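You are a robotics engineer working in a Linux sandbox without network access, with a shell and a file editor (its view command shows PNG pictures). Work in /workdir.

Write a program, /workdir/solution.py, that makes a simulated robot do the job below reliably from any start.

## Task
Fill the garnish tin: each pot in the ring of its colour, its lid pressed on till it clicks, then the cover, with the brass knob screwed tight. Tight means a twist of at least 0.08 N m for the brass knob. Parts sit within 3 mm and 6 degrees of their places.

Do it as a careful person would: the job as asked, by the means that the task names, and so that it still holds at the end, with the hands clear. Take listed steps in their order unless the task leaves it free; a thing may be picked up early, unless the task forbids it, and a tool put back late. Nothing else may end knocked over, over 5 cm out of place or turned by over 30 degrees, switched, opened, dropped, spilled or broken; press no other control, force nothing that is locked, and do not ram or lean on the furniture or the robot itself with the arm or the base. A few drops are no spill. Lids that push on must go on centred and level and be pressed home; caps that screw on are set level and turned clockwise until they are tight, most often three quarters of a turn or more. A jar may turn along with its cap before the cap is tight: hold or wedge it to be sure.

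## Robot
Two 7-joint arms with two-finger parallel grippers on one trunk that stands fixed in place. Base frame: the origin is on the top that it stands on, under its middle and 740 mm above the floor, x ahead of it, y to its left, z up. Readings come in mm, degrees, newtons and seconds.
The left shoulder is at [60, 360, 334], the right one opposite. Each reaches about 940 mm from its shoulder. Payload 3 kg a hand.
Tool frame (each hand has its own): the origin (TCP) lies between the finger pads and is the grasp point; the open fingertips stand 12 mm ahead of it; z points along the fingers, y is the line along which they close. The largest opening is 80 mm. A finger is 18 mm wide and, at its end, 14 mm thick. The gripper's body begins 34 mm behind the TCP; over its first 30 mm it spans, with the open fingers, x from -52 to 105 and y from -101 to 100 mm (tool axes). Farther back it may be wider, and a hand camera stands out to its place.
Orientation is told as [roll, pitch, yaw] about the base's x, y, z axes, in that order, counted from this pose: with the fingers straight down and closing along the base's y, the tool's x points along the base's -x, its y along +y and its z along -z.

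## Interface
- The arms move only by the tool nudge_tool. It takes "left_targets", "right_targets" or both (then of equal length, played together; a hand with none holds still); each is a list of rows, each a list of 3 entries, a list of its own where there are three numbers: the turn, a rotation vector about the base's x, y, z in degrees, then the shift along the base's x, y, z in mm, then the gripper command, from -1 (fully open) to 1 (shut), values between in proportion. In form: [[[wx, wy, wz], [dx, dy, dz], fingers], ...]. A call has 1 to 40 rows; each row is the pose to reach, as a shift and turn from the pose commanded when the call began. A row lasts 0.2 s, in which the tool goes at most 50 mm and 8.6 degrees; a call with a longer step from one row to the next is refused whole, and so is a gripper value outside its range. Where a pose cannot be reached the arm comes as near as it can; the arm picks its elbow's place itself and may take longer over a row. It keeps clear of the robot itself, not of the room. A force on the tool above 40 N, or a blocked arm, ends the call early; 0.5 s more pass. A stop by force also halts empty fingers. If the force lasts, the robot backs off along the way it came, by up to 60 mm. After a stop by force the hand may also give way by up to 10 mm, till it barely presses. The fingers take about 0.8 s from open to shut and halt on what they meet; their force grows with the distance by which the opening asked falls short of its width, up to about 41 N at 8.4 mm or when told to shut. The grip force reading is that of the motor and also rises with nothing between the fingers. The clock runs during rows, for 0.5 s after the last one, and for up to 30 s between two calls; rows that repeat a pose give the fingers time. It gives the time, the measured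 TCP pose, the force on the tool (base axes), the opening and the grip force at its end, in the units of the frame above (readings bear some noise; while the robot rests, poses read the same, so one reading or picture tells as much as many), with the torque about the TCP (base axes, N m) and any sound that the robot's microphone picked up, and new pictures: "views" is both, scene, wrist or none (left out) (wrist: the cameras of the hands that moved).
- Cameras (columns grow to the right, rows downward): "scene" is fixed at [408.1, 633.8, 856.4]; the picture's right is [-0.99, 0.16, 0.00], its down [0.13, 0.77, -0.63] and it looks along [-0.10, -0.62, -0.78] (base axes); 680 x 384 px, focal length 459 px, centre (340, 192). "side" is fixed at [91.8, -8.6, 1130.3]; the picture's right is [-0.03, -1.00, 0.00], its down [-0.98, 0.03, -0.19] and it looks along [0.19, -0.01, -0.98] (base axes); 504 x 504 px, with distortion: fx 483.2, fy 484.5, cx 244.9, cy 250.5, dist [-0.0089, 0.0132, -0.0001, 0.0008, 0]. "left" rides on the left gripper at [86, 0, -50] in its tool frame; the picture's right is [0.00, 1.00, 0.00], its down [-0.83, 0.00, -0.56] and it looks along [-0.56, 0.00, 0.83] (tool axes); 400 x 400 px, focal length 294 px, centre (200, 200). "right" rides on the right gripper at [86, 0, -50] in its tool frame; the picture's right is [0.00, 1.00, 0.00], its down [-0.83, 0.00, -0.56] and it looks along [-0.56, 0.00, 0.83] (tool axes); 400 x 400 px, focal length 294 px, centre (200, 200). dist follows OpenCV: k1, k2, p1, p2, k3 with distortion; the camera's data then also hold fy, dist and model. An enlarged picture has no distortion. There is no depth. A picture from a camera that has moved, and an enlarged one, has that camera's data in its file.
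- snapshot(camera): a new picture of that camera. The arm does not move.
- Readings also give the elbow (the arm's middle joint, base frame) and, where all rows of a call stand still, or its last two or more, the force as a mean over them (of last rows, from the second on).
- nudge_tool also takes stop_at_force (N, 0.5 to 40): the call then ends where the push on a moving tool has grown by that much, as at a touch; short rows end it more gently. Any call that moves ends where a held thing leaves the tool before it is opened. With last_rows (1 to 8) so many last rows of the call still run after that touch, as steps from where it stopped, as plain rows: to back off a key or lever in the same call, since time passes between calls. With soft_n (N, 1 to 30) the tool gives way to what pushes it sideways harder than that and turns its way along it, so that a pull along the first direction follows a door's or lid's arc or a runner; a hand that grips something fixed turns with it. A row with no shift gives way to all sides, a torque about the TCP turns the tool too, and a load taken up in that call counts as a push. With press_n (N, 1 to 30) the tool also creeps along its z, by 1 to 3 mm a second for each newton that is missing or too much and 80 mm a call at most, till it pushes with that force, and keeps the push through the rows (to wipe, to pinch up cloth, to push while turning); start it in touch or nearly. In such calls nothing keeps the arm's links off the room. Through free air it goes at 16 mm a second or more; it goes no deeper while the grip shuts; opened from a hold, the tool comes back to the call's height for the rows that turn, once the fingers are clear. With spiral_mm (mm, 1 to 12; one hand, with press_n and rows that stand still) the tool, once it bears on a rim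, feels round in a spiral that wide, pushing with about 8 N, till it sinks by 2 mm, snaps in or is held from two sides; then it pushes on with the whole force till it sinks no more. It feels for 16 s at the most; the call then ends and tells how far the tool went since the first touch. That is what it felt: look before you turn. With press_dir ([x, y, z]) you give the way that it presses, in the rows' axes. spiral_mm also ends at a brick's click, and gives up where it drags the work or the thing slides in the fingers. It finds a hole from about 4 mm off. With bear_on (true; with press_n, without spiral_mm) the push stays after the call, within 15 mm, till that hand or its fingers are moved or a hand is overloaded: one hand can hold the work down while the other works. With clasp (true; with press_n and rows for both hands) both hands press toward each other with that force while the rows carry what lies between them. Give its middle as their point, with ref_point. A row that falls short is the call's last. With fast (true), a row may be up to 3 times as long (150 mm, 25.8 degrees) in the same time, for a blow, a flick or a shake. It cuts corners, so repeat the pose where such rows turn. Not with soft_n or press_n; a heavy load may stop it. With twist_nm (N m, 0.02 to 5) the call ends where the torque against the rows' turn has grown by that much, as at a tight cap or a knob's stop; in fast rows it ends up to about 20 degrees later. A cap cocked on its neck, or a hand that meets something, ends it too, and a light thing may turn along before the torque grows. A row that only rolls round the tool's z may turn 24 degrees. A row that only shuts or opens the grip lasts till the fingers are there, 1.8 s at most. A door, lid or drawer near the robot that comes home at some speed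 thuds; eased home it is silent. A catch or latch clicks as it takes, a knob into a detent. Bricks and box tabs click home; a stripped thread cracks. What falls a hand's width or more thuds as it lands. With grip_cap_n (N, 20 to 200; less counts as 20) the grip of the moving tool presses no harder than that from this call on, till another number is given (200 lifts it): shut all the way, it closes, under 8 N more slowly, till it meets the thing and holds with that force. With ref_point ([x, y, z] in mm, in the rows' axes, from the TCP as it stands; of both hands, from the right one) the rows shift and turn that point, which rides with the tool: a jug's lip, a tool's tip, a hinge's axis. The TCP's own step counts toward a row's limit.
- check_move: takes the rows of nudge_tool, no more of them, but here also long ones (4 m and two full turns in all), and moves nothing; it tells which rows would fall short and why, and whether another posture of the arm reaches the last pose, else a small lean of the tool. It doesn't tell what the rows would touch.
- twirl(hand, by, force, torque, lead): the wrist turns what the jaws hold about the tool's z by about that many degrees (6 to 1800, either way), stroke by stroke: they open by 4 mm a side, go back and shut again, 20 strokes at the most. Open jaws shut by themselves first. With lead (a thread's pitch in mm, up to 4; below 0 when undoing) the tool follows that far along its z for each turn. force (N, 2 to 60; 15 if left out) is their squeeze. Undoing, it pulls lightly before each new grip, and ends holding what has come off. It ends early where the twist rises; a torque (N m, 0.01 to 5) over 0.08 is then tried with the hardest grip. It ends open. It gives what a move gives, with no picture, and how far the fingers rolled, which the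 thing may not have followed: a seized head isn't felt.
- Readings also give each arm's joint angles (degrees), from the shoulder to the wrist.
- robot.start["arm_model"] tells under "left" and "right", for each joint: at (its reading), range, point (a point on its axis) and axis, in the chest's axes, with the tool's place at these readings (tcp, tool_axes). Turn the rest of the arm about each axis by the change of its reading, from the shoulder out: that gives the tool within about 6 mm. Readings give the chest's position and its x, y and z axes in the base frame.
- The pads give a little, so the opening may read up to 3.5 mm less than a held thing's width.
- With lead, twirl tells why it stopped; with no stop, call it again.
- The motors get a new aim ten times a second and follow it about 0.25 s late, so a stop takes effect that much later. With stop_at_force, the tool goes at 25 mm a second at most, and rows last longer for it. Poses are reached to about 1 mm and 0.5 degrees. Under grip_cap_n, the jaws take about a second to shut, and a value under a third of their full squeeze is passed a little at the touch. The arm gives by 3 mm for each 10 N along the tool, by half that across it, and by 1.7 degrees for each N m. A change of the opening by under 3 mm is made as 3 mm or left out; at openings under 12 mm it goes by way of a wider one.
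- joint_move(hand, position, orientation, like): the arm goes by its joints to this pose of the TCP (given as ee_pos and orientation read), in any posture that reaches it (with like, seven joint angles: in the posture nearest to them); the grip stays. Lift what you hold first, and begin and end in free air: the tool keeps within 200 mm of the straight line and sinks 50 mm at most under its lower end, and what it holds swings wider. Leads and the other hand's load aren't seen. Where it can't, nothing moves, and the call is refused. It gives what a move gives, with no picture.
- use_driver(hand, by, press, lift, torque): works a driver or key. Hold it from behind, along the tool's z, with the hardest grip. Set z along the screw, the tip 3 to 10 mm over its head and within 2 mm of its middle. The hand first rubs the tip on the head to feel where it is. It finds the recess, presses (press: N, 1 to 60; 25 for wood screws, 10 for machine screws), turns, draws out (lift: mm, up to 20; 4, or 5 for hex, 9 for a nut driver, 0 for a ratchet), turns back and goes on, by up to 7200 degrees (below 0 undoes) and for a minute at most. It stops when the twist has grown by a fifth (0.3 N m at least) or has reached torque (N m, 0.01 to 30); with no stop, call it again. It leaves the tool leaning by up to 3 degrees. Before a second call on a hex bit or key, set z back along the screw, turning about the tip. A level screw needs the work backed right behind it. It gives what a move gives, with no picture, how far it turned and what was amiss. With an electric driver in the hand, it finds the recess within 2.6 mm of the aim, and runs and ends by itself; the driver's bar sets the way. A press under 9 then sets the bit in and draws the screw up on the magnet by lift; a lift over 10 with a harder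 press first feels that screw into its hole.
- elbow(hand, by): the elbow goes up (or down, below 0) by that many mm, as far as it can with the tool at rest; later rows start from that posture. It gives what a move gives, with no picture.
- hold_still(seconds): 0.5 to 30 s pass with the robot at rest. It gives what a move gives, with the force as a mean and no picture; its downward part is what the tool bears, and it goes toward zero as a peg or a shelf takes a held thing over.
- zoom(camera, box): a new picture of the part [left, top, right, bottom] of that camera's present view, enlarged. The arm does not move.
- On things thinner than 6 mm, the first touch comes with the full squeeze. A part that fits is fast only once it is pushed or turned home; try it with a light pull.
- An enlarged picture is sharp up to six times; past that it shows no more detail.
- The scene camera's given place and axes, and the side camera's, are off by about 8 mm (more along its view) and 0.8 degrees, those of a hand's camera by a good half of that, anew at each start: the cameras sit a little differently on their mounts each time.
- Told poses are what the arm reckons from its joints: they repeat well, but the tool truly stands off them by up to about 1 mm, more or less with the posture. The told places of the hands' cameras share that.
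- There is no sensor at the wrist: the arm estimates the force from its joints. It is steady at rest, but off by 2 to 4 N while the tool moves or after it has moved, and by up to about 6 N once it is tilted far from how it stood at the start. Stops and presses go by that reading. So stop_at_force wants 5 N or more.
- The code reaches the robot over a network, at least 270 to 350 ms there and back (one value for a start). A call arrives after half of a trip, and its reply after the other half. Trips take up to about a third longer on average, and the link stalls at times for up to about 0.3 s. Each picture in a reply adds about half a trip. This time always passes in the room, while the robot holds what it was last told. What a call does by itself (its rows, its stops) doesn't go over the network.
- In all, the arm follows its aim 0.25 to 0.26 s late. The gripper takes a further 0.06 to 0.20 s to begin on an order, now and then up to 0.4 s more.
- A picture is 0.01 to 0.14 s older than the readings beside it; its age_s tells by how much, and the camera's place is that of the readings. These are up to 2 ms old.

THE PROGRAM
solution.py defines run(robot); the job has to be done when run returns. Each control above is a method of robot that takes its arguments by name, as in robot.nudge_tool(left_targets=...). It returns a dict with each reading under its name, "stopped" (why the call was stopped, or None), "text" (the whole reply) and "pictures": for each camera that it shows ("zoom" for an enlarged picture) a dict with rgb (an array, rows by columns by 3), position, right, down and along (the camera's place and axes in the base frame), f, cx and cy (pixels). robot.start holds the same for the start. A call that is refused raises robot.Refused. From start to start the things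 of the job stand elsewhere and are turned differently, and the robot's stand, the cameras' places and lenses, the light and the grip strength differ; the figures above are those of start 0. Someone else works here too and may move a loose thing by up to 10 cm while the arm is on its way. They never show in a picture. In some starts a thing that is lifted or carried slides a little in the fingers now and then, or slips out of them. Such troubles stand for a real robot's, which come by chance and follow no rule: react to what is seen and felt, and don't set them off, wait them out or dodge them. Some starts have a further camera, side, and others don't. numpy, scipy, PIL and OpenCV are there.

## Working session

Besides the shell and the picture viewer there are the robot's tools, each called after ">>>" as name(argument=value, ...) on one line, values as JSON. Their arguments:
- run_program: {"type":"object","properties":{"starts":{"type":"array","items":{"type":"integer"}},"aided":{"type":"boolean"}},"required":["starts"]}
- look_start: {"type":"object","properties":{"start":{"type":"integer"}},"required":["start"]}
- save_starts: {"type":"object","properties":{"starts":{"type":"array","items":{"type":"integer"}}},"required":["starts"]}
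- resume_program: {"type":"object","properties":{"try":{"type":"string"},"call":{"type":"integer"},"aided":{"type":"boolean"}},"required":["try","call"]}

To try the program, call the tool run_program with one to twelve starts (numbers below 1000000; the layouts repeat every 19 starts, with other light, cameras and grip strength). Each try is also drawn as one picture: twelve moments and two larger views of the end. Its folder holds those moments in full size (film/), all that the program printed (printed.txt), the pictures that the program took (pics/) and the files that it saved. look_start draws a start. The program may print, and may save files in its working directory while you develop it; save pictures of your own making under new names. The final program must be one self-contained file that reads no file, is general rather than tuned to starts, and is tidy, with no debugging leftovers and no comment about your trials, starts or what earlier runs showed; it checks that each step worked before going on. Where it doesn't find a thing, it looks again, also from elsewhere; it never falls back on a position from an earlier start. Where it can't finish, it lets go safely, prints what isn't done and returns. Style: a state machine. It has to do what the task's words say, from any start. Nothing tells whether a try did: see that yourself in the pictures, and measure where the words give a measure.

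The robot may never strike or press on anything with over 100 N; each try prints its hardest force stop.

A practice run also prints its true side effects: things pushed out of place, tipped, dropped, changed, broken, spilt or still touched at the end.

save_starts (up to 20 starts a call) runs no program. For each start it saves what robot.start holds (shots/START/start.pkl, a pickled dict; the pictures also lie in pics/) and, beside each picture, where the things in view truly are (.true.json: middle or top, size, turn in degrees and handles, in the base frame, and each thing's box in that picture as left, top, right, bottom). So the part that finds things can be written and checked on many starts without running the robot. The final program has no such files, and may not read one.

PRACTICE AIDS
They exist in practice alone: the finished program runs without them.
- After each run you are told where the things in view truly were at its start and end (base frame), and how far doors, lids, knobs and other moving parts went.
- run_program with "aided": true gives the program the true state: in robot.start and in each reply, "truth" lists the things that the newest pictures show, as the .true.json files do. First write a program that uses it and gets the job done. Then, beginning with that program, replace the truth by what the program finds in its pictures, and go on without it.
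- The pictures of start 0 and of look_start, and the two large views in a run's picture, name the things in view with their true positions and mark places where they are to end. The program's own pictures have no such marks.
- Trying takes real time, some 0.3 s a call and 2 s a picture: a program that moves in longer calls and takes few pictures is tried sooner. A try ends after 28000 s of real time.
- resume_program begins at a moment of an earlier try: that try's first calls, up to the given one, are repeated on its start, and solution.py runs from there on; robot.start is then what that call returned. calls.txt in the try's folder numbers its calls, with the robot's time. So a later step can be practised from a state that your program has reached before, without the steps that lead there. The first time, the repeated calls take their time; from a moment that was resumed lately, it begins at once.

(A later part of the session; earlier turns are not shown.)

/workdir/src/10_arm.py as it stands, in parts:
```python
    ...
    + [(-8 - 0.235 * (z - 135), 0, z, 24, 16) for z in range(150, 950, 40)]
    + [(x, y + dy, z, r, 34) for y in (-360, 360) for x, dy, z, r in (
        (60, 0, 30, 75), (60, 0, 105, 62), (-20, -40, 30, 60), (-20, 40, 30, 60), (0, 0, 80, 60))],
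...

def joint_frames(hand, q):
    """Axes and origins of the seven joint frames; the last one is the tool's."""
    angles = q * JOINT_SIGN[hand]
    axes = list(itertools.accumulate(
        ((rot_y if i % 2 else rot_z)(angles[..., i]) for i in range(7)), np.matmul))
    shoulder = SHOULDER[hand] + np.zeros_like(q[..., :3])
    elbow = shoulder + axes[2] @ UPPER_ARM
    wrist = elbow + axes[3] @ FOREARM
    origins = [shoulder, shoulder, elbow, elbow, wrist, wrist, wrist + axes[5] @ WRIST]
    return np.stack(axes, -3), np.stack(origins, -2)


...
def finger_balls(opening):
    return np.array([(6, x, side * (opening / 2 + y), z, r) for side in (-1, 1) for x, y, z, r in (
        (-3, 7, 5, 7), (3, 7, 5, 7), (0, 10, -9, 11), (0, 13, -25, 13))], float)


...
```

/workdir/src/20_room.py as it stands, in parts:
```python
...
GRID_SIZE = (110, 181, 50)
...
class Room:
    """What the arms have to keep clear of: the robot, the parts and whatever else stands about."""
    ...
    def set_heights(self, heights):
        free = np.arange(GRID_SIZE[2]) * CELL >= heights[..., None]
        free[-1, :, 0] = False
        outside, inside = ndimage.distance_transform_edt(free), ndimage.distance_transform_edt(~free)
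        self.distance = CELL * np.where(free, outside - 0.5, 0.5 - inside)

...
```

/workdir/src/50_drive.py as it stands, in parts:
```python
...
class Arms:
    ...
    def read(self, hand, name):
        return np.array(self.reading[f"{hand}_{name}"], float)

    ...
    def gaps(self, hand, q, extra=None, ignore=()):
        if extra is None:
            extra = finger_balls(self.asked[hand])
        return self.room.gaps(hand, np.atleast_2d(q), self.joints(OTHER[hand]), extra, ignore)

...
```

View /workdir/view/a.png

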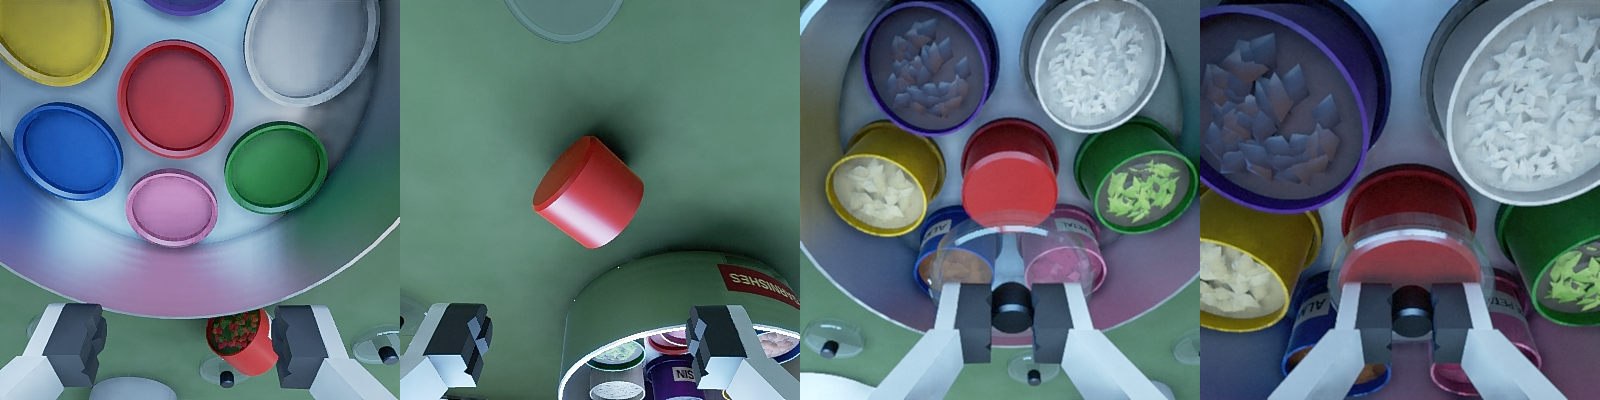

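```bash
cd /workdir; python3 - <<'EOF'
p='src/10_arm.py'; s=open(p).read()
old=s[s.index('    + [(x, y + dy, z, r, 34)'):s.index('def joint_frames')]
s=s.replace(old,'''    + [(x, y + dy, z, r, gap) for y in (-360, 360) for x, dy, z, r, gap in (
        (60, 0, 30, 75, 38), (60, 0, 105, 62, 47), (-20, -40, 30, 60, 34), (-20, 40, 30, 60, 34), (0, 0, 80, 60, 34))],
    float)
ARM_GAP = 27.0


''')
open(p,'w').write(s)
EOF
cat > dev/t23.py <<'EOF'
__name__='x'; exec(open('/workdir/dev/t22.py').read())
room=Room(); room.set_heights(np.zeros(GRID_SIZE[:2]))
g=np.array([room.gaps(h,q[None],i,finger_balls(64.))[0,0] for h,q,i in zip(H,Q,I)])
for lo,hi in ((-99,-20),(-20,-12),(-12,-6),(-6,0),(0,4),(4,8),(8,15),(15,25),(25,200)): m=(g>lo)&(g<=hi); print(lo,hi,m.sum(),(Y[m]==0).sum())
EOF
python3 dev/t23.py; cat dev/t9.py | head -30
```

```text
-99 -20 162 162
-20 -12 113 59
-12 -6 85 17
-6 0 86 15
0 4 52 1
4 8 57 0
8 15 84 1
15 25 110 0
25 200 318 1
exec(open('/workdir/dev/lib.py').read())
CAL=pickle.load(open('/workdir/dev/cal.pkl','rb'))
def get(run):
    S,C,T,M=load(run)
    for h in HANDS: M[h][:]=CAL[run][0][h]
    mark_table(S+C); return S,C,T,CAL[run][1]
def peaks(patch,sc,n,rad):
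    sc=sc.copy(); out=[]
    for i in range(n):
        xy,v=patch.peak(sc); out.append((xy,v)); sc[norm(patch.xy-xy)<rad]=-1
    return out
if __name__=='__main__':
  for run in RUNS:
    S,C,T,tin=get(run); t0=time.time(); P=Patch(np.array([340.,-60]),(420,720),2.); s=run[-7:]
    for kind,n in (('cover',1),('pot',7),('lid',7),('knob',1)):
        sc=part_scores(S,P,kind); sc[norm(P.xy-tin[:2])<105]=0
        pk=peaks(P,sc,n+4,40); tr=[t for t in T if t.kind==kind]
        if not tr: s+=f' | knob {pk[0][0].round()} {pk[0][1]:.2f} {pk[1][1]:.2f}'; continue
        d=np.array([[norm(xy-t.xy) for t in tr] for xy,v in pk]); good=d.min(1)<5
        vs=np.array([v for xy,v in pk]); bad=np.where(~good)[0][0]
        near=min(T,key=lambda t:norm(t.xy-pk[bad][0]))
        s+=f' | {kind} {good.sum()}/{len(tr)} {vs[good].min() if good.any() else 0:.2f} vs {vs[bad]:.2f}({near.kind if norm(near.xy-pk[bad][0])<40 else pk[bad][0].round()}) e{d.min(1)[good].max() if good.any() else 0:.1f}'
    print(s,f'{time.time()-t0:.0f}s')
```

```bash
cd /workdir; ls; wc -l src/*.py dev/*.py | tail -60; cat dev/build.sh
```

```text
dev
pics
runs
shots
solution.py
src
start0
view
   131 src/00_head.py
   132 src/10_arm.py
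    61 src/20_room.py
   153 src/30_see.py
    95 src/35_tin.py
   105 src/40_find.py
    70 src/45_close.py
   213 src/50_drive.py
   196 src/55_plan.py
   362 src/60_job.py
    41 dev/base.py
    15 dev/body.py
    25 dev/collect1.py
    35 dev/kin.py
    36 dev/lib.py
    14 dev/mont.py
    13 dev/slides.py
    45 dev/t1.py
    17 dev/t10.py
    13 dev/t11.py
     9 dev/t12.py
    12 dev/t13.py
    25 dev/t14.py
    18 dev/t15.py
     8 dev/t16.py
    41 dev/t2.py
    12 dev/t20.py
    14 dev/t21.py
    17 dev/t22.py
     4 dev/t23.py
    16 dev/t3.py
    16 dev/t4.py
    35 dev/t5.py
    31 dev/t6.py
    21 dev/t7.py
    10 dev/t8.py
    23 dev/t9.py
    59 dev/tail.py
     6 dev/v1.py
    13 dev/v2.py
    15 dev/v3.py
    31 dev/v4.py
     7 dev/v5.py
     4 dev/v6.py
    24 dev/vis0.py
    17 dev/x1.py
    41 dev/x2.py
  2301 total
#!/bin/bash
cd /workdir
if [ "$1" = final ]; then awk 'FNR==1 && NR>1 {print ""} {print}' src/*.py > solution.py; else cat src/*.py dev/tail.py $2 > solution.py; fi
python3 -c "import ast;ast.parse(open('solution.py').read())" && wc -l solution.py
```

```bash
cd /workdir; cat src/00_head.py src/10_arm.py src/20_room.py
```

```text
"""Fill the garnish tin: seven pots in their rings, their lids, the cover and the brass knob.

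The hand cameras survey the table and are calibrated on the tin. A state machine then takes
one part at a time: plan, look closely, grasp, carry, look again, fit, check.
Lengths are in mm and angles in degrees. A pose is [x, y, z, yaw, tilt]: yaw is the way the
hand camera faces, tilt leans the fingers about their closing line (positive: camera up).
"""
import itertools
from dataclasses import dataclass, field
from functools import cached_property

import cv2
import numpy as np
from scipy import ndimage
from scipy.optimize import least_squares, linear_sum_assignment
from scipy.spatial.transform import Rotation

HANDS = ("right", "left")
OTHER = {"right": "left", "left": "right"}
FULL_OPEN = 80.0

# The colours of pots and rings, as the logarithms of red over green and of blue over green.
COLOURS = {"red": (1.02, 0.0), "green": (-0.87, -0.64), "white": (-0.13, 0.03), "purple": (0.07, 0.7),
           "yellow": (0.1, -1.08), "blue": (-0.6, 0.7), "pink": (0.43, 0.29)}
RING_CIRCLE = 66.0


@dataclass(frozen=True)
class Shape:
    """A round thing: its size, the height and width of its grip, and what the jaws do there."""
    radius: float
    height: float
    grip_z: float = 0.0
    grip_width: float = 0.0
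    opening: float = 0.0
    release: float = 0.0
    squeeze: float = 200.0


SHAPES = {
    "tin": Shape(100.0, 60.0),
    "closed tin": Shape(104.0, 66.0),
    "pot": Shape(24.0, 36.5, 30.0, 47.0, 64.0, 54.0, 25.0),
    "lid": Shape(27.0, 20.0, 22.8, 12.5, 30.0, 21.0),
    "cover": Shape(104.0, 25.0, 27.3, 21.0, 42.0, 34.0),
    "knob": Shape(15.0, 26.5, 19.5, 28.5, 46.0, 39.0),
}
TINS = ("tin", "closed tin")
# The height of each thing's foot when it is in place.
SEAT = {"ring": 0.0, "pot": 4.0, "lid": 34.0, "cover": 50.0, "knob": 76.0}


@dataclass(eq=False)
class Thing:
    """Something of the job that stands on the table."""
    kind: str
    xy: np.ndarray
    colour: str = ""
    failed: list = field(default_factory=list)

    @property
    def shape(self):
        return SHAPES[self.kind]


class Trouble(Exception):
    """A step did not work as it should."""


class Refusal(Trouble):
    """The robot would not do what it was asked."""


# ---------------------------------------------------------------------------- geometry

DOWN = np.diag([-1.0, 1.0, -1.0])


def rot_z(degrees):
    c, s = np.cos(np.radians(degrees)), np.sin(np.radians(degrees))
    o = np.zeros_like(c)
    return np.stack([c, -s, o, s, c, o, o, o, o + 1], -1).reshape(np.shape(c) + (3, 3))


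def rot_y(degrees):
    c, s = np.cos(np.radians(degrees)), np.sin(np.radians(degrees))
    o = np.zeros_like(c)
    return np.stack([c, o, s, o, o + 1, o, -s, o, c], -1).reshape(np.shape(c) + (3, 3))


def wrap(degrees):
    return (degrees + 180.0) % 360.0 - 180.0


def heading(degrees):
    return np.stack([np.cos(np.radians(degrees)), np.sin(np.radians(degrees))], -1)


def bearing(vector):
    return np.degrees(np.arctan2(vector[..., 1], vector[..., 0]))


def norm(vector):
    return np.linalg.norm(vector, axis=-1)


def make_pose(xy, z, yaw, tilt=0.0):
    return np.array([xy[0], xy[1], z, yaw, tilt], float)


def axes_of(pose):
    return rot_z(pose[..., 3]) @ rot_y(pose[..., 4]) @ DOWN


def shifted(pose, dx=0.0, dy=0.0, dz=0.0, turn=0.0):
    return pose + np.array([dx, dy, dz, turn, 0.0])


def pose_from(position, axes, near_yaw=0.0):
    yaw = near_yaw + wrap(bearing(axes[:2, 1]) - 90 - near_yaw)
    return np.r_[position, yaw, bearing(np.array([-axes[2, 2], axes[2, 0]]))]


def subdivide(corners, step=40.0, turn=8.0):
    """Poses along a polyline, without its first corner."""
    poses = []
    for a, b in zip(corners[:-1], corners[1:]):
        count = int(np.ceil(max(norm(b[:3] - a[:3]) / step, norm(b[3:] - a[3:]) / turn, 1e-6)))
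        poses.extend(np.linspace(a, b, count + 1)[1:])
    return np.array(poses)


# ---------------------------------------------------------------------------- arm model

SHOULDER = {"right": np.array([60.0, -360.0, 334.0]), "left": np.array([60.0, 360.0, 334.0])}
SIDE = {"right": 1.0, "left": -1.0}
JOINT_SIGN = {hand: np.where(np.arange(7) % 2, 1.0, side) for hand, side in SIDE.items()}
UPPER_ARM = np.array([82.5, 0.0, 316.0])
FOREARM = np.array([-82.5, 0.0, 384.0])
WRIST = np.array([-88.0, 0.0, 207.0])
JOINT_MIN = np.array([-164.0, -99.0, -164.0, 6.0, -164.0, -33.0, -209.0])
JOINT_MAX = np.array([164.0, 99.0, 164.0, 174.0, 164.0, 179.0, 119.0])
PARKED = np.array([-75.0, -25.0, 0.0, 140.0, 0.0, 65.0, -45.0])

# Balls that cover the right arm (the left is its mirror image): joint frame, centre, radius.
LINKS = np.array([
    (0, 0, 0, -180, 57), (0, 0, 0, -125, 57), (0, 0, -25, -65, 57), (0, 0, -72, 0, 57),
    (0, 0, -25, 0, 57), (1, 0, 25, 0, 57), (1, 0, 72, 0, 57), (1, 0, 25, 65, 57),
    (1, 0, 0, 125, 57), (1, 0, 0, 175, 57), (2, -82, 0, -95, 57), (2, -50, 25, -40, 55),
    (2, 0, 55, 0, 55), (3, 0, -55, 0, 55), (3, -50, -25, 45, 55), (3, -82, 0, 105, 57),
    (4, 0, 0, -225, 57), (4, 0, 40, -180, 48), (4, 0, 80, -135, 32), (4, 0, 88, -95, 32),
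    (4, 0, 90, -55, 36), (4, 0, 75, 0, 55), (5, 0, 0, 0, 52), (5, -45, 0, 0, 48),
    (5, -88, 0, -35, 48), (5, -88, 0, 15, 47), (6, 0, 0, -135, 46), (6, 0, 60, -122, 30),
    (6, 0, -60, -122, 30), (6, -35, 0, -52, 22), (6, 50, 0, -75, 14), (6, 86, 0, -55, 24)]
    + [(6, 0, y, -85, 32) for y in (-75, -25, 25, 75)]
    + [(6, 0, y, -56, 24) for y in (-82, -55, -27, 0, 27, 55, 82)], float)
SHOULDER_BALLS, FOREARM_BALLS, HAND_BALLS = slice(0, 7), slice(16, None), slice(26, None)
MOVING_BALLS, ELBOW_BALLS = slice(7, None), slice(13, 20)
# Balls that cover the stand and the arms' feet: centre, radius, gap that the robot keeps from it.
STAND = np.array(
    [(0, 0, 20, 54, 12), (0, 0, 70, 38, 12), (38, 0, 100, 32, 8), (0, 0, 105, 34, 8),
     (-50, 0, 105, 34, 8), (-90, 0, 110, 38, 8)]
    + [(-8 - 0.235 * (z - 135), 0, z, 24, 16) for z in range(150, 950, 40)]
    + [(x, y + dy, z, r, gap) for y in (-360, 360) for x, dy, z, r, gap in (
        (60, 0, 30, 75, 38), (60, 0, 105, 62, 47), (-20, -40, 30, 60, 34), (-20, 40, 30, 60, 34), (0, 0, 80, 60, 34))],
    float)
ARM_GAP = 27.0


def joint_frames(hand, q):
    """Axes and origins of the seven joint frames; the last one is the tool's."""
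    angles = q * JOINT_SIGN[hand]
    axes = list(itertools.accumulate(
        ((rot_y if i % 2 else rot_z)(angles[..., i]) for i in range(7)), np.matmul))
    shoulder = SHOULDER[hand] + np.zeros_like(q[..., :3])
    elbow = shoulder + axes[2] @ UPPER_ARM
    wrist = elbow + axes[3] @ FOREARM
    origins = [shoulder, shoulder, elbow, elbow, wrist, wrist, wrist + axes[5] @ WRIST]
    return np.stack(axes, -3), np.stack(origins, -2)


def pose_of(hand, q):
    axes, origins = joint_frames(hand, q)
    return pose_from(origins[6], axes[6])


def finger_balls(opening):
    return np.array([(6, x, side * (opening / 2 + y), z, r) for side in (-1, 1) for x, y, z, r in (
        (-3, 7, 5, 7), (3, 7, 5, 7), (0, 10, -9, 11), (0, 13, -25, 13))], float)


def arm_balls(hand, q, extra=None):
    """Centres and radii of the balls that cover the arm in the postures q."""
    balls = LINKS if extra is None else np.vstack([LINKS, extra])
    axes, origins = joint_frames(hand, q)
    frame = balls[:, 0].astype(int)
    offsets = np.einsum("...ij,...j->...i", axes[..., frame, :, :], balls[:, 1:4] * [1, SIDE[hand], 1])
    return origins[..., frame, :] + offsets, balls[:, 4]


def ball_gap(centres, radii, others, other_radii):
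    square = ((centres ** 2).sum(-1)[..., None] + (others ** 2).sum(-1)[..., None, :]
              - 2 * centres @ np.swapaxes(others, -1, -2))
    return (np.sqrt(np.maximum(square, 0)) - radii[:, None] - other_radii).min((-1, -2))


def joint_slack(q):
    return np.minimum(q - JOINT_MIN, JOINT_MAX - q).min(-1)


def postures(hand, pose):
    """Elbow-up joint angles that reach the pose, for a sweep of the last joint."""
    sign = JOINT_SIGN[hand]
    a7 = np.arange(JOINT_MIN[6] + 8, JOINT_MAX[6] - 8, 3.0) * sign[6]
    frame6 = axes_of(pose) @ rot_z(-a7)
    span = pose[:3] - frame6 @ WRIST - SHOULDER[hand]
    upper, fore = norm(UPPER_ARM), norm(FOREARM)
    with np.errstate(invalid="ignore"):
        bend = np.arccos(((span ** 2).sum(1) - upper ** 2 - fore ** 2) / (2 * upper * fore))
        a4 = np.degrees(bend) + bearing(UPPER_ARM[::-2]) - bearing(FOREARM[::-2])
        span4 = rot_y(-a4) @ UPPER_ARM + FOREARM
        span6 = np.einsum("nji,nj->ni", frame6, span)
        half = np.degrees(np.arccos(span4[:, 2] / norm(span6[:, ::2])))
    found = []
    for branch in (1, -1):
        a6 = branch * half - bearing(span6[:, ::-2])
        a5 = bearing(span4) - bearing(np.einsum("nij,nj->ni", rot_y(a6), span6))
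        frame3 = frame6 @ rot_y(-a6) @ rot_z(-a5) @ rot_y(-a4)
        lean = np.where(frame3[:, 2, 0] < 0, 1.0, -1.0)
        a1 = bearing(lean[:, None] * frame3[:, :2, 2])
        a2 = lean * np.degrees(np.arccos(np.clip(frame3[:, 2, 2], -1, 1)))
        a3 = bearing(lean[:, None] * frame3[:, 2, :2] * [-1, 1])
        found.append(np.c_[wrap(np.stack([a1, a2, a3, a4, a5, a6], 1)), a7] * sign)
    q = np.concatenate(found)
    return q[(joint_slack(q) > 3) & (abs(q[:, 2]) < 75) & (abs(q[:, 4]) < 135)]


def awkwardness(q):
    """Small for a posture with an upright elbow, a straight wrist and room in every joint."""
    slack = np.minimum(q - JOINT_MIN, JOINT_MAX - q)
    cramp = np.maximum(1 - slack / [30, 20, 30, 14, 30, 20, 40], 0)
    return (q[..., 2] / 70) ** 2 + (q[..., 4] / 70) ** 2 + 4 * (cramp ** 2).sum(-1)


def follow(hand, q, path):
    """The joint angles along a path when the arm moves as little as it can, or None."""
    trace = []
    for pose in path:
        target = axes_of(pose)
        for _ in range(3):
            axes, origins = joint_frames(hand, q)
            spin = axes[np.arange(7), :, 2 - np.arange(7) % 2] * JOINT_SIGN[hand][:, None]
            jacobian = np.radians(np.c_[np.cross(spin, origins[6] - origins), 300 * spin].T)
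            twist = Rotation.from_matrix(target @ axes[6].T).as_rotvec()
            error = np.r_[pose[:3] - origins[6], 300 * twist]
            ease = np.clip(np.minimum(q - JOINT_MIN, JOINT_MAX - q) / 12, 0.1, 1)
            weighted = jacobian * ease
            q = q + weighted.T @ np.linalg.solve(weighted @ jacobian.T + 1e-3 * np.eye(6), error)
        if norm(error) > 1 or joint_slack(q) < 2:
            return None
        trace.append(q)
    return np.array(trace)


# ---------------------------------------------------------------------------- obstacles

CELL = 10.0
UNSEEN_HEIGHT = 310.0
GRID_ORIGIN = np.array([-150.0, -900.0, 0.0])
GRID_SIZE = (110, 181, 50)
GRID_XY = GRID_ORIGIN[:2] + CELL * np.moveaxis(np.indices(GRID_SIZE[:2]), 0, -1)


class Room:
    """What the arms have to keep clear of: the robot, the parts and whatever else stands about."""

    def __init__(self):
        self.things = []
        self.bare = np.zeros(GRID_SIZE[:2], bool)
        unseen = (GRID_XY[..., 0] > 430) | (abs(GRID_XY[..., 1]) > 560)
        self.set_heights(np.where(unseen, UNSEEN_HEIGHT, 120.0))

    def set_heights(self, heights):
        free = np.arange(GRID_SIZE[2]) * CELL >= heights[..., None]
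        free[-1, :, 0] = False
        outside, inside = ndimage.distance_transform_edt(free), ndimage.distance_transform_edt(~free)
        self.distance = CELL * np.where(free, outside - 0.5, 0.5 - inside)

    def furniture_gap(self, points):
        index = np.moveaxis((points - GRID_ORIGIN) / CELL, -1, 0)
        return ndimage.map_coordinates(self.distance, index, order=1, mode="nearest")

    def parts_gap(self, points, ignore=()):
        gap = np.full(points.shape[:-1], 500.0)
        for thing in self.things:
            if thing not in ignore:
                out = norm(points[..., :2] - thing.xy) - thing.shape.radius
                up = points[..., 2] - thing.shape.height
                outside = np.hypot(np.maximum(out, 0), np.maximum(up, 0))
                gap = np.minimum(gap, outside + np.minimum(np.maximum(out, up), 0))
        return gap

    def gaps(self, hand, q, idle, extra, ignore=()):
        """For each posture: the spare gap to the robot, and the gaps to the parts and to the furniture.

        The extra balls are the fingers and their load; they may touch the things to ignore."""
        centres, radii = arm_balls(hand, q, extra)
        others, other_radii = arm_balls(OTHER[hand], idle, finger_balls(FULL_OPEN))

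        def part(balls):
            return centres[:, balls], radii[balls]

        links, link_radii = part(slice(MOVING_BALLS.start, len(LINKS)))
        tips, tip_radii = part(slice(len(LINKS), None))
        to_robot = np.minimum.reduce([
            ball_gap(*part(MOVING_BALLS), others, other_radii) - ARM_GAP,
            ball_gap(*part(FOREARM_BALLS), *part(SHOULDER_BALLS)) - ARM_GAP,
            ball_gap(*part(HAND_BALLS), *part(ELBOW_BALLS)) - ARM_GAP,
            ball_gap(links, link_radii, STAND[:, :3], STAND[:, 3] + STAND[:, 4]),
            ball_gap(tips, tip_radii, STAND[:, :3], STAND[:, 3] + STAND[:, 4]) + 8])
        to_parts = np.minimum((np.minimum(self.parts_gap(links), links[..., 2]) - link_radii).min(1),
                              (self.parts_gap(tips, ignore) - tip_radii).min(1))
        moving, moving_radii = part(MOVING_BALLS)
        return np.c_[to_robot, to_parts, (self.furniture_gap(moving) - moving_radii).min(1)]
```

```bash
cd /workdir; cat src/30_see.py src/35_tin.py src/40_find.py src/45_close.py
```

```text
# ---------------------------------------------------------------------------- pictures

class View:
    """A picture from a hand camera. `mount` is that camera's shift and turn from its told place."""

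    def __init__(self, picture, hand, mount, joints, opening):
        self.hand, self.mount = hand, mount
        self.rgb = np.asarray(picture["rgb"], np.float32)
        self.image = np.log(self.rgb + 20)
        self.green = self.image[..., 1].copy()
        self.told_place = np.array(picture["position"], float)
        told = np.stack([picture["right"], picture["down"], picture["along"]], 1)
        self.told_axes = Rotation.from_matrix(told).as_matrix()
        self.focal, self.middle = picture["f"], np.array([picture["cx"], picture["cy"]]) - 0.5
        self.open = np.zeros(self.rgb.shape[:2], np.float32)
        self.open[2:-2, 2:-2] = 1
        self.hide(STAND[:, :3], STAND[:, 3])
        for arm in HANDS:
            centres, radii = arm_balls(arm, joints[arm], finger_balls(opening))
            self.hide(centres[SHOULDER_BALLS], radii[SHOULDER_BALLS])
            if arm == hand:
                self.hide(centres[len(LINKS):], radii[len(LINKS):] + 2.5)

    def mark_table(self, shade):
        """Sort the pixels by their hue, given the table's."""
        hue = cv2.GaussianBlur(chroma(self.image), (0, 0), 1.0)
        along = hue @ shade / (shade @ shade)
        across = hue @ [shade[1], -shade[0]] / (shade @ shade)
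        self.table = ((along > 0.45) & (abs(across) < 0.2 + 0.5 * along)).astype(np.float32)
        self.brass = ((hue[..., 0] - hue[..., 1] > 0.3) & (abs(hue[..., 0]) < 0.45)).astype(np.float32)

    @cached_property
    def edges(self):
        """For each pixel: how sharply an edge runs through it, by direction, and whether it is in view."""
        down, right = np.gradient(cv2.GaussianBlur(self.image, (0, 0), 0.9), axis=(0, 1))
        xx, yy, xy = (right * right).sum(2), (down * down).sum(2), (right * down).sum(2)
        scale = ndimage.maximum_filter(xx + yy, 5) + 8 * np.median(xx + yy) + 1e-9
        return np.dstack([xx - yy, 2 * xy, scale]) * (self.open / scale)[..., None]

    def camera(self, mount=None):
        mount = self.mount if mount is None else mount
        turn = Rotation.from_rotvec(mount[3:], degrees=True).as_matrix()
        return self.told_place + self.told_axes @ mount[:3], self.told_axes @ turn

    def depth(self, points):
        place, axes = self.camera()
        return (points - place) @ axes[:, 2]

    def project(self, points):
        place, axes = self.camera()
        local = (points - place) @ axes
        return self.middle + self.focal * local[..., :2] / np.maximum(local[..., 2:], 1.0)

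    def on_level(self, pixels, z, mount=None):
        """Where the rays through the pixels meet the level z."""
        place, axes = self.camera(mount)
        rays = (pixels - self.middle) / self.focal @ axes[:, :2].T + axes[:, 2]
        return place[:2] + rays[..., :2] * (z - place[2]) / np.minimum(rays[..., 2:], -0.05)

    def hide(self, centres, radii):
        around = np.concatenate([np.c_[heading(np.arange(0, 360, 30)) * np.cos(up), np.full(12, np.sin(up))]
                                 for up in np.linspace(-1.3, 1.3, 6)])
        for centre, radius in zip(centres, radii):
            if self.depth(centre) > radius + 10:
                hull = cv2.convexHull(self.project(centre + radius * around).astype(np.int32))
                cv2.fillConvexPoly(self.open, hull, 0)

    def sample(self, layer, points, border=cv2.BORDER_CONSTANT):
        """The layer's values at a two-dimensional array of points."""
        pixels = self.project(points).clip(-5e3, 5e3).astype(np.float32)
        return cv2.remap(layer, pixels, None, cv2.INTER_LINEAR, borderMode=border)


def at_level(xy, z):
    return np.concatenate([xy, np.broadcast_to(z, xy.shape[:-1])[..., None]], -1)


class Patch:
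    """A square grid on the table, on which pictures are laid flat and searched for circles."""

    def __init__(self, centre, half, step):
        self.step = step
        counts = np.ceil(np.broadcast_to(half, 2) / step).astype(int)
        self.xy = centre + step * (np.moveaxis(np.indices(2 * counts + 1), 0, -1) - counts)

    def offsets(self, reach):
        return Patch(np.zeros(2), reach, self.step).xy

    def flat(self, view, layer, z):
        return view.sample(layer, at_level(self.xy, z), cv2.BORDER_REPLICATE)

    def seen(self, view, z):
        """How well the view shows each grid point: 0 where hidden or seen too flatly."""
        place = view.camera()[0]
        steep = norm(self.xy - place[:2]) < 1.8 * (place[2] - z)
        return view.sample(view.open, at_level(self.xy, z)) * steep.astype(np.float32)

    @staticmethod
    def spread(layer, kernel):
        return cv2.filter2D(layer, -1, kernel.astype(np.float32), borderType=cv2.BORDER_CONSTANT)

    def circle(self, view, radius, z, side=0):
        """For each centre: how much of that circle shows as an edge, and how much is in view.

        With side -1 or 1 only the half toward or away from the camera counts."""
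        blur = max(0.7, 0.6 * view.depth(np.r_[self.xy.mean((0, 1)), z]) / view.focal / self.step)
        flat = cv2.GaussianBlur(self.flat(view, view.image, z), (0, 0), min(blur, 2.0))
        dx, dy = np.gradient(flat, axis=(0, 1))
        xx, yy, xy = (dx * dx).sum(2), (dy * dy).sum(2), (dx * dy).sum(2)
        seen = self.seen(view, z)
        if seen.sum() < 50:
            return seen * 0, seen * 0
        scale = seen / (xx + yy + 10 * np.median((xx + yy)[seen > 0]) + 1e-9)
        offsets = self.offsets(radius + 3 * self.step)
        angle = np.radians(bearing(offsets))
        ring = np.exp(-0.5 * ((norm(offsets) - radius) / (0.7 * self.step)) ** 2)
        if side:
            away = np.radians(bearing(self.xy.mean((0, 1)) - view.camera()[0][:2]))
            ring *= side * np.cos(angle - away) > 0.15
        ring /= ring.sum()
        edge = (self.spread((xx - yy) * scale, ring * np.cos(2 * angle))
                + self.spread(2 * xy * scale, ring * np.sin(2 * angle)))
        return edge, self.spread(seen, ring)

    def band(self, view, layer, z, inner, outer):
        """For each centre: the layer's sum over the seen part of a band, and that part's share."""
        distance = norm(self.offsets(outer))
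        kernel = (distance >= inner) & (distance <= outer)
        seen = self.seen(view, z)
        kernel = kernel / kernel.sum()
        return self.spread(self.flat(view, layer, z) * seen, kernel), self.spread(seen, kernel)

    def peak(self, score):
        """The place, to a fraction of the grid, and the height of the highest score."""
        i, j = np.unravel_index(score[1:-1, 1:-1].argmax(), score[1:-1, 1:-1].shape)
        lines = np.array([score[i:i + 3, j + 1], score[i + 1, j:j + 3]])
        bend = np.minimum(lines @ [1, -2, 1], -1e-6)
        fraction = np.clip((lines[:, 0] - lines[:, 2]) / (2 * bend), -0.5, 0.5)
        return self.xy[i + 1, j + 1] + self.step * fraction, float(score[i + 1, j + 1])


def pooled(evidence, doubt=0.4):
    """The mean of (sum, share) pairs, drawn toward zero where little was seen."""
    total, share = 0.0, doubt
    for more, part in evidence:
        total, share = total + more, share + part
    return total / share


def chroma(image):
    return np.stack([image[..., 0] - image[..., 1], image[..., 2] - image[..., 1]], -1)


# ---------------------------------------------------------------------------- the tin

RIM = (98.5, 60.0)
TOP_CIRCLE = {"ring": (27.0, 8.0), "pot": (23.6, 40.5), "lid": (27.0, 42.5), "cover": (88.8, 63.0)}
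RING_TOP, RING_FOOT = (28.2, 10.1), (28.2, 4.8)


def ring_centres(tin):
    """The middle ring, then the outer six, for a tin given as [x, y, turn]."""
    return tin[:2] + np.vstack([np.zeros(2), RING_CIRCLE * heading(tin[2] + 60.0 * np.arange(6))])


def trace(view, centre, radius, z, window, style):
    """Pixels of a circle's outline near where it is expected.

    The style is "ridge" for a bright line, or "far" or "near" for that half of a dark disc."""
    angles = np.linspace(0, 360, 120 if radius > 50 else 60, endpoint=False)
    radii = radius + np.arange(-window - 2, window + 2.01, 0.125)
    points = at_level(centre + radii[:, None] * heading(angles)[:, None], z)
    profile = view.sample(np.sqrt(view.rgb).sum(2), points)
    if style == "ridge":
        response = -ndimage.gaussian_filter1d(profile, 7, axis=1, order=2, mode="nearest")
    else:
        response = ndimage.gaussian_filter1d(profile, 2.5, axis=1, order=1, mode="nearest")
    best = response[:, 16:-16].argmax(1) + 16
    found = points[np.arange(len(angles)), best]
    good = (best > 16) & (best < len(radii) - 17) & (view.sample(view.open, points).min(1) > 0.5)
    if style != "ridge":
        place = view.camera()[0]
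        outward = ((found[:, :2] - place[:2]) * heading(angles)).sum(1) / (place[2] - z)
        good &= outward > 0.03 if style == "far" else outward < -0.03
    return view.project(found[good])


def fit_tin(views, tin, windows, circles, calibrate=False):
    """Fit the tin, and with `calibrate` also the camera's mount, to traced circles.

    A circle is (ring number, radius, z, style). Gives the tin and the share of points that fit."""
    mount = views[0].mount
    for window in windows:
        traces = [(view, ring, radius, z, trace(view, ring_centres(tin)[ring], radius, z, window, style))
                  for view in views for ring, radius, z, style in circles]

        def misfit(values):
            centres, trial = ring_centres(values[:3]), values[3:] if calibrate else mount
            pull = (values - start) * np.r_[0.02, 0.02, 0.05, np.full(len(values) - 3, 0.05)]
            return np.concatenate([pull] + [
                norm(view.on_level(pixels, z, trial) - centres[ring]) - radius
                for view, ring, radius, z, pixels in traces])

        start = np.r_[tin, mount] if calibrate else tin
        result = least_squares(misfit, start, loss="cauchy", f_scale=window / 5, max_nfev=25)
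        tin = result.x[:3]
        if calibrate:
            mount[:] = result.x[3:]
    errors = abs(result.fun[len(start):])
    return tin, (errors < 0.45).sum() / max(len(errors), 40)


RIM_CIRCLE = [(0, *RIM, "ridge")]


def ring_circles(rings):
    return [(ring, *size, style) for ring in rings
            for size, style in ((RING_TOP, "far"), (RING_FOOT, "near"))]


def spot_tin(views, patch, top):
    """Roughly where the tin is, even by uncalibrated cameras; `top` is what shows at its middle."""
    def evidence(radius, z):
        for view in views:
            edge, share = patch.circle(view, radius, z)
            yield share * ndimage.maximum_filter(edge / (share + 0.2), int(16 / patch.step) | 1), share

    outer = (104.3, 63.5) if top == "cover" else RIM
    return patch.peak(np.minimum(pooled(evidence(*outer)), pooled(evidence(*TOP_CIRCLE[top]))))


def tin_turn(views, centre, circles):
    """The turn of the tin, up to a sixth of a circle, from what stands at its six outer places."""
    patch = Patch(centre, 105.0, 1.5)
    score = pooled(patch.circle(view, *circle) for view in views for circle in circles)
    turns = np.arange(0.0, 60.0)
    places = RING_CIRCLE * heading(turns[:, None] + 60.0 * np.arange(6))
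    index = np.moveaxis((centre + places - patch.xy[0, 0]) / patch.step, -1, 0)
    return turns[ndimage.map_coordinates(score, index, order=1).sum(1).argmax()]


def calibrate(views, guess):
    """Find a hand camera's mount, and the tin, from views of the empty tin from several sides."""
    tin, _ = fit_tin(views, np.r_[guess, 0.0], (14.0, 8.0, 4.0), RIM_CIRCLE, True)
    tin[2] = tin_turn(views, tin[:2], [TOP_CIRCLE["ring"]])
    return fit_tin(views, tin, (3.0, 2.0, 1.2), RIM_CIRCLE + ring_circles(range(7)), True)


# ---------------------------------------------------------------------------- finding the parts

TABLE_MIDDLE, TABLE_HALF = np.array([330.0, 0.0]), (440.0, 790.0)
LEAST_SCORE = {"cover": 0.5, "pot": 0.42, "knob": 0.4, "lid": 0.28}


def mark_table(views):
    """Give each view a layer that is 1 where it shows the bare table."""
    front = Patch(np.array([260.0, 0.0]), (180.0, 450.0), 10.0)
    for hand in HANDS:
        own = [view for view in views if view.hand == hand]
        shades = [front.flat(view, chroma(view.image), 0.0)[front.seen(view, 0.0) > 0.5] for view in own]
        if own:
            shade = np.median(np.concatenate(shades), 0)
            for view in own:
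                view.mark_table(shade)


def part_scores(views, patch, kind):
    """How well a part of that kind, standing at each grid point, explains the views."""
    def circle(*size):
        return pooled(patch.circle(view, *size) for view in views)

    def band(layer, *size):
        return pooled((patch.band(view, layer(view), *size) for view in views), 0.02)

    if kind == "cover":
        return np.minimum(circle(104.3, 14.0), circle(87.0, 14.0))
    radius = SHAPES[kind].radius
    alone = np.clip(2.5 * band(lambda view: view.table, 5.0, radius + 10, radius + 22), 0, 1)
    if kind == "pot":
        return alone * circle(23.6, 36.5)
    if kind == "lid":
        dark = band(lambda view: view.green, 9.0, 13.0, 22.0) - band(lambda view: view.green, 14.0, 0.0, 6.0)
        cues = np.clip([circle(26.7, 8.0), circle(6.7, 17.0), 3 * dark], 0, 1)
        return alone * np.cbrt(cues.prod(0))
    brass = band(lambda view: view.brass, 22.0, 0.0, 12.0)
    return alone * np.maximum(circle(14.5, 21.0), 0) * np.clip(2 * brass, 0, 1)


def find_parts(views, tin, wanted):
    """The loose parts that the views show; `wanted` tells how many of each kind there should be."""
    patch = Patch(TABLE_MIDDLE, TABLE_HALF, 2.0)
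    taken = [(SHOULDER[hand][:2], 72.0) for hand in HANDS] + [(np.zeros(2), 42.0), (tin.xy, 100.0)]
    found = []
    for kind, least in LEAST_SCORE.items():
        score, radius = part_scores(views, patch, kind) if wanted[kind] else None, SHAPES[kind].radius
        for _ in range(wanted[kind]):
            for xy, size in taken:
                score[norm(patch.xy - xy) < size + radius - 5] = 0.0
            xy, best = patch.peak(score)
            if best > least:
                found.append(Thing(kind, xy))
                taken.append((xy, radius))
    return found


def name_colours(tints, names):
    """The colours, each used once, that best fit the tints."""
    misfit = norm(chroma(np.array(tints))[:, None] - [COLOURS[name] for name in names]) ** 2
    return [names[column] for column in linear_sum_assignment(misfit)[1]]


def pot_tint(views, xy):
    """The usual shade of a pot's side wall."""
    samples = []
    for view in views:
        place = view.camera()[0]
        if 0.3 < norm(place[:2] - xy) / place[2] < 1.5:
            wall = xy + 24.0 * heading(bearing(place[:2] - xy) + np.linspace(-55, 55, 15))
            points = np.array([at_level(wall, z) for z in (8.0, 14.0, 20.0, 26.0)])
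            samples.extend(view.sample(view.image, points)[view.sample(view.open, points) > 0.9])
    return np.median(samples, 0) if samples else np.zeros(3)


def ring_tint(views, xy):
    """The shade of a ring's floor, from the views in which it mirrors the least light."""
    floor = at_level(xy + np.array([6.0, 12.0, 17.0])[:, None, None] * heading(np.arange(0, 360, 20)), 4.0)
    shades = np.array([np.median(view.sample(view.image, floor), (0, 1)) for view in views
                       if view.sample(view.open, floor).min() > 0.9])
    return shades[np.argsort(shades[:, 2] - shades[:, 0] + shades.min(1))[:2]].mean(0)


def carve(views, things):
    """How high unknown things may stand on each cell, and where the table is bare.

    A place is free if the table shows through it. What is left has to stand on the table,
    with a small overhang at most."""
    levels = np.arange(0.0, UNSEEN_HEIGHT, CELL)
    points = np.concatenate([at_level(GRID_XY, z) for z in levels])
    free = np.zeros(points.shape[:2], bool)
    for view in views:
        clear = cv2.erode(view.table * view.open, np.ones((3, 3), np.uint8))
        free |= (view.sample(clear, points) > 0.9) & (view.depth(points) > 30)
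    free = free.reshape(len(levels), *GRID_SIZE[:2])
    for thing in things:
        free |= norm(GRID_XY - thing.xy) < thing.shape.radius + 22
    bare = free[0].copy()
    free |= (GRID_XY[..., 0] < 200) & (abs(GRID_XY[..., 1]) < 600)
    standing = np.logical_and.accumulate(~free)
    standing &= ndimage.binary_opening(standing[0], np.ones((3, 3), bool))
    solid = ~free & ndimage.binary_dilation(standing, np.ones((1, 5, 5), bool))
    return np.where(solid, levels[:, None, None] + CELL, 0.0).max(0), bare


# ---------------------------------------------------------------------------- close looks

# The round edges that each thing shows: radius, height over its foot, and which half shows
# (1: away from the camera, -1: toward it, 0: all round).
EDGES = {
    "tin": [(100.0, 60.0, 0), (96.8, 60.0, 0)],
    "ring": [(28.2, 10.0, 1), (28.3, 5.0, -1), (24.7, 8.0, 1), (24.7, 9.3, -1)],
    "pot": [(24.3, 36.6, 0), (22.5, 36.5, 0), (23.7, 2.0, -1)],
    "lid": [(27.0, 9.5, 1), (27.2, 7.0, -1), (7.0, 20.0, 0), (5.7, 10.5, -1)],
    "cover": [(11.1, 24.3, 0), (10.6, 13.0, -1), (88.8, 13.0, 0), (104.3, 13.5, 0)],
    "knob": [(15.0, 23.0, 1), (15.0, 12.0, -1), (15.0, 23.0, -1)],
}


def outline(view, kind, foot):
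    """Points on the edges of a thing whose foot is at that place, and the edges' directions."""
    away = bearing(foot[:2] - view.camera()[0][:2])
    points, tangents = [], []
    for radius, z, side in EDGES[kind]:
        span = 70.0 if side else 180.0
        angles = away + 90 * (1 - side) + np.linspace(-span, span, int(span / 4), endpoint=bool(side))
        points.append(foot + at_level(radius * heading(angles), z))
        tangents.append(at_level(heading(angles + 90), 0.0))
    return np.concatenate(points), np.concatenate(tangents)


def edge_match(view, points, tangents, shifts):
    """For each shift of an outline: the share of it that lies along edges in the picture."""
    scores = []
    for some in np.array_split(shifts, 1 + len(shifts) // 2000):
        moved = points + some[:, None]
        double = 2 * np.radians(bearing(view.project(moved + tangents) - view.project(moved)))
        edges = view.sample(view.edges, moved)
        along = -edges[..., 0] * np.cos(double) - edges[..., 1] * np.sin(double)
        scores.append(along.sum(1) / (edges[..., 2].sum(1) + 0.1 * len(points)))
    return np.concatenate(scores)


def locate(view, kind, guess, foot, reach):
    """Where a thing stands, within reach of the guess, and how well it shows there."""
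    for half, step in ((reach, 0.7), (1.0, 0.2)):
        patch = Patch(np.zeros(2), half, step)
        shifts = at_level(patch.xy, 0.0).reshape(-1, 3)
        scores = edge_match(view, *outline(view, kind, np.r_[guess, foot]), shifts)
        shift, score = patch.peak(scores.reshape(patch.xy.shape[:2]))
        guess = guess + shift
    return guess, score


def locate_tin(view, tin, shown, reach):
    """The tin as [x, y, turn] and how well it shows; `shown` is the top thing at each ring."""
    centre, score = locate(view, "tin", tin[:2], 0.0, reach)
    turns = tin[2] + np.arange(-20.0, 20.1, 0.5)
    places = np.array([ring_centres(np.r_[centre, turn]) for turn in turns])
    fit = 0.0
    for ring in range(1, 7):
        nominal = places[len(turns) // 2, ring]
        edges = outline(view, shown[ring], np.r_[nominal, SEAT[shown[ring]]])
        fit = fit + edge_match(view, *edges, at_level(places[:, ring] - nominal, 0.0))
    return np.r_[centre, turns[fit.argmax()]], score


def locate_load(view, kind, pose):
    """How far a held part's foot is from where it should hang under the upright hand."""
    edges = outline(view, kind, pose[:3] - [0, 0, SHAPES[kind].grip_z])
    patch = Patch(np.zeros(2), 9.0, 0.3)
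    plane = np.array([np.r_[heading(pose[3]), 0.0], [0.0, 0.0, 1.0]])
    scores = edge_match(view, *edges, patch.xy.reshape(-1, 2) @ plane)
    return patch.peak(scores.reshape(patch.xy.shape[:2]))
```

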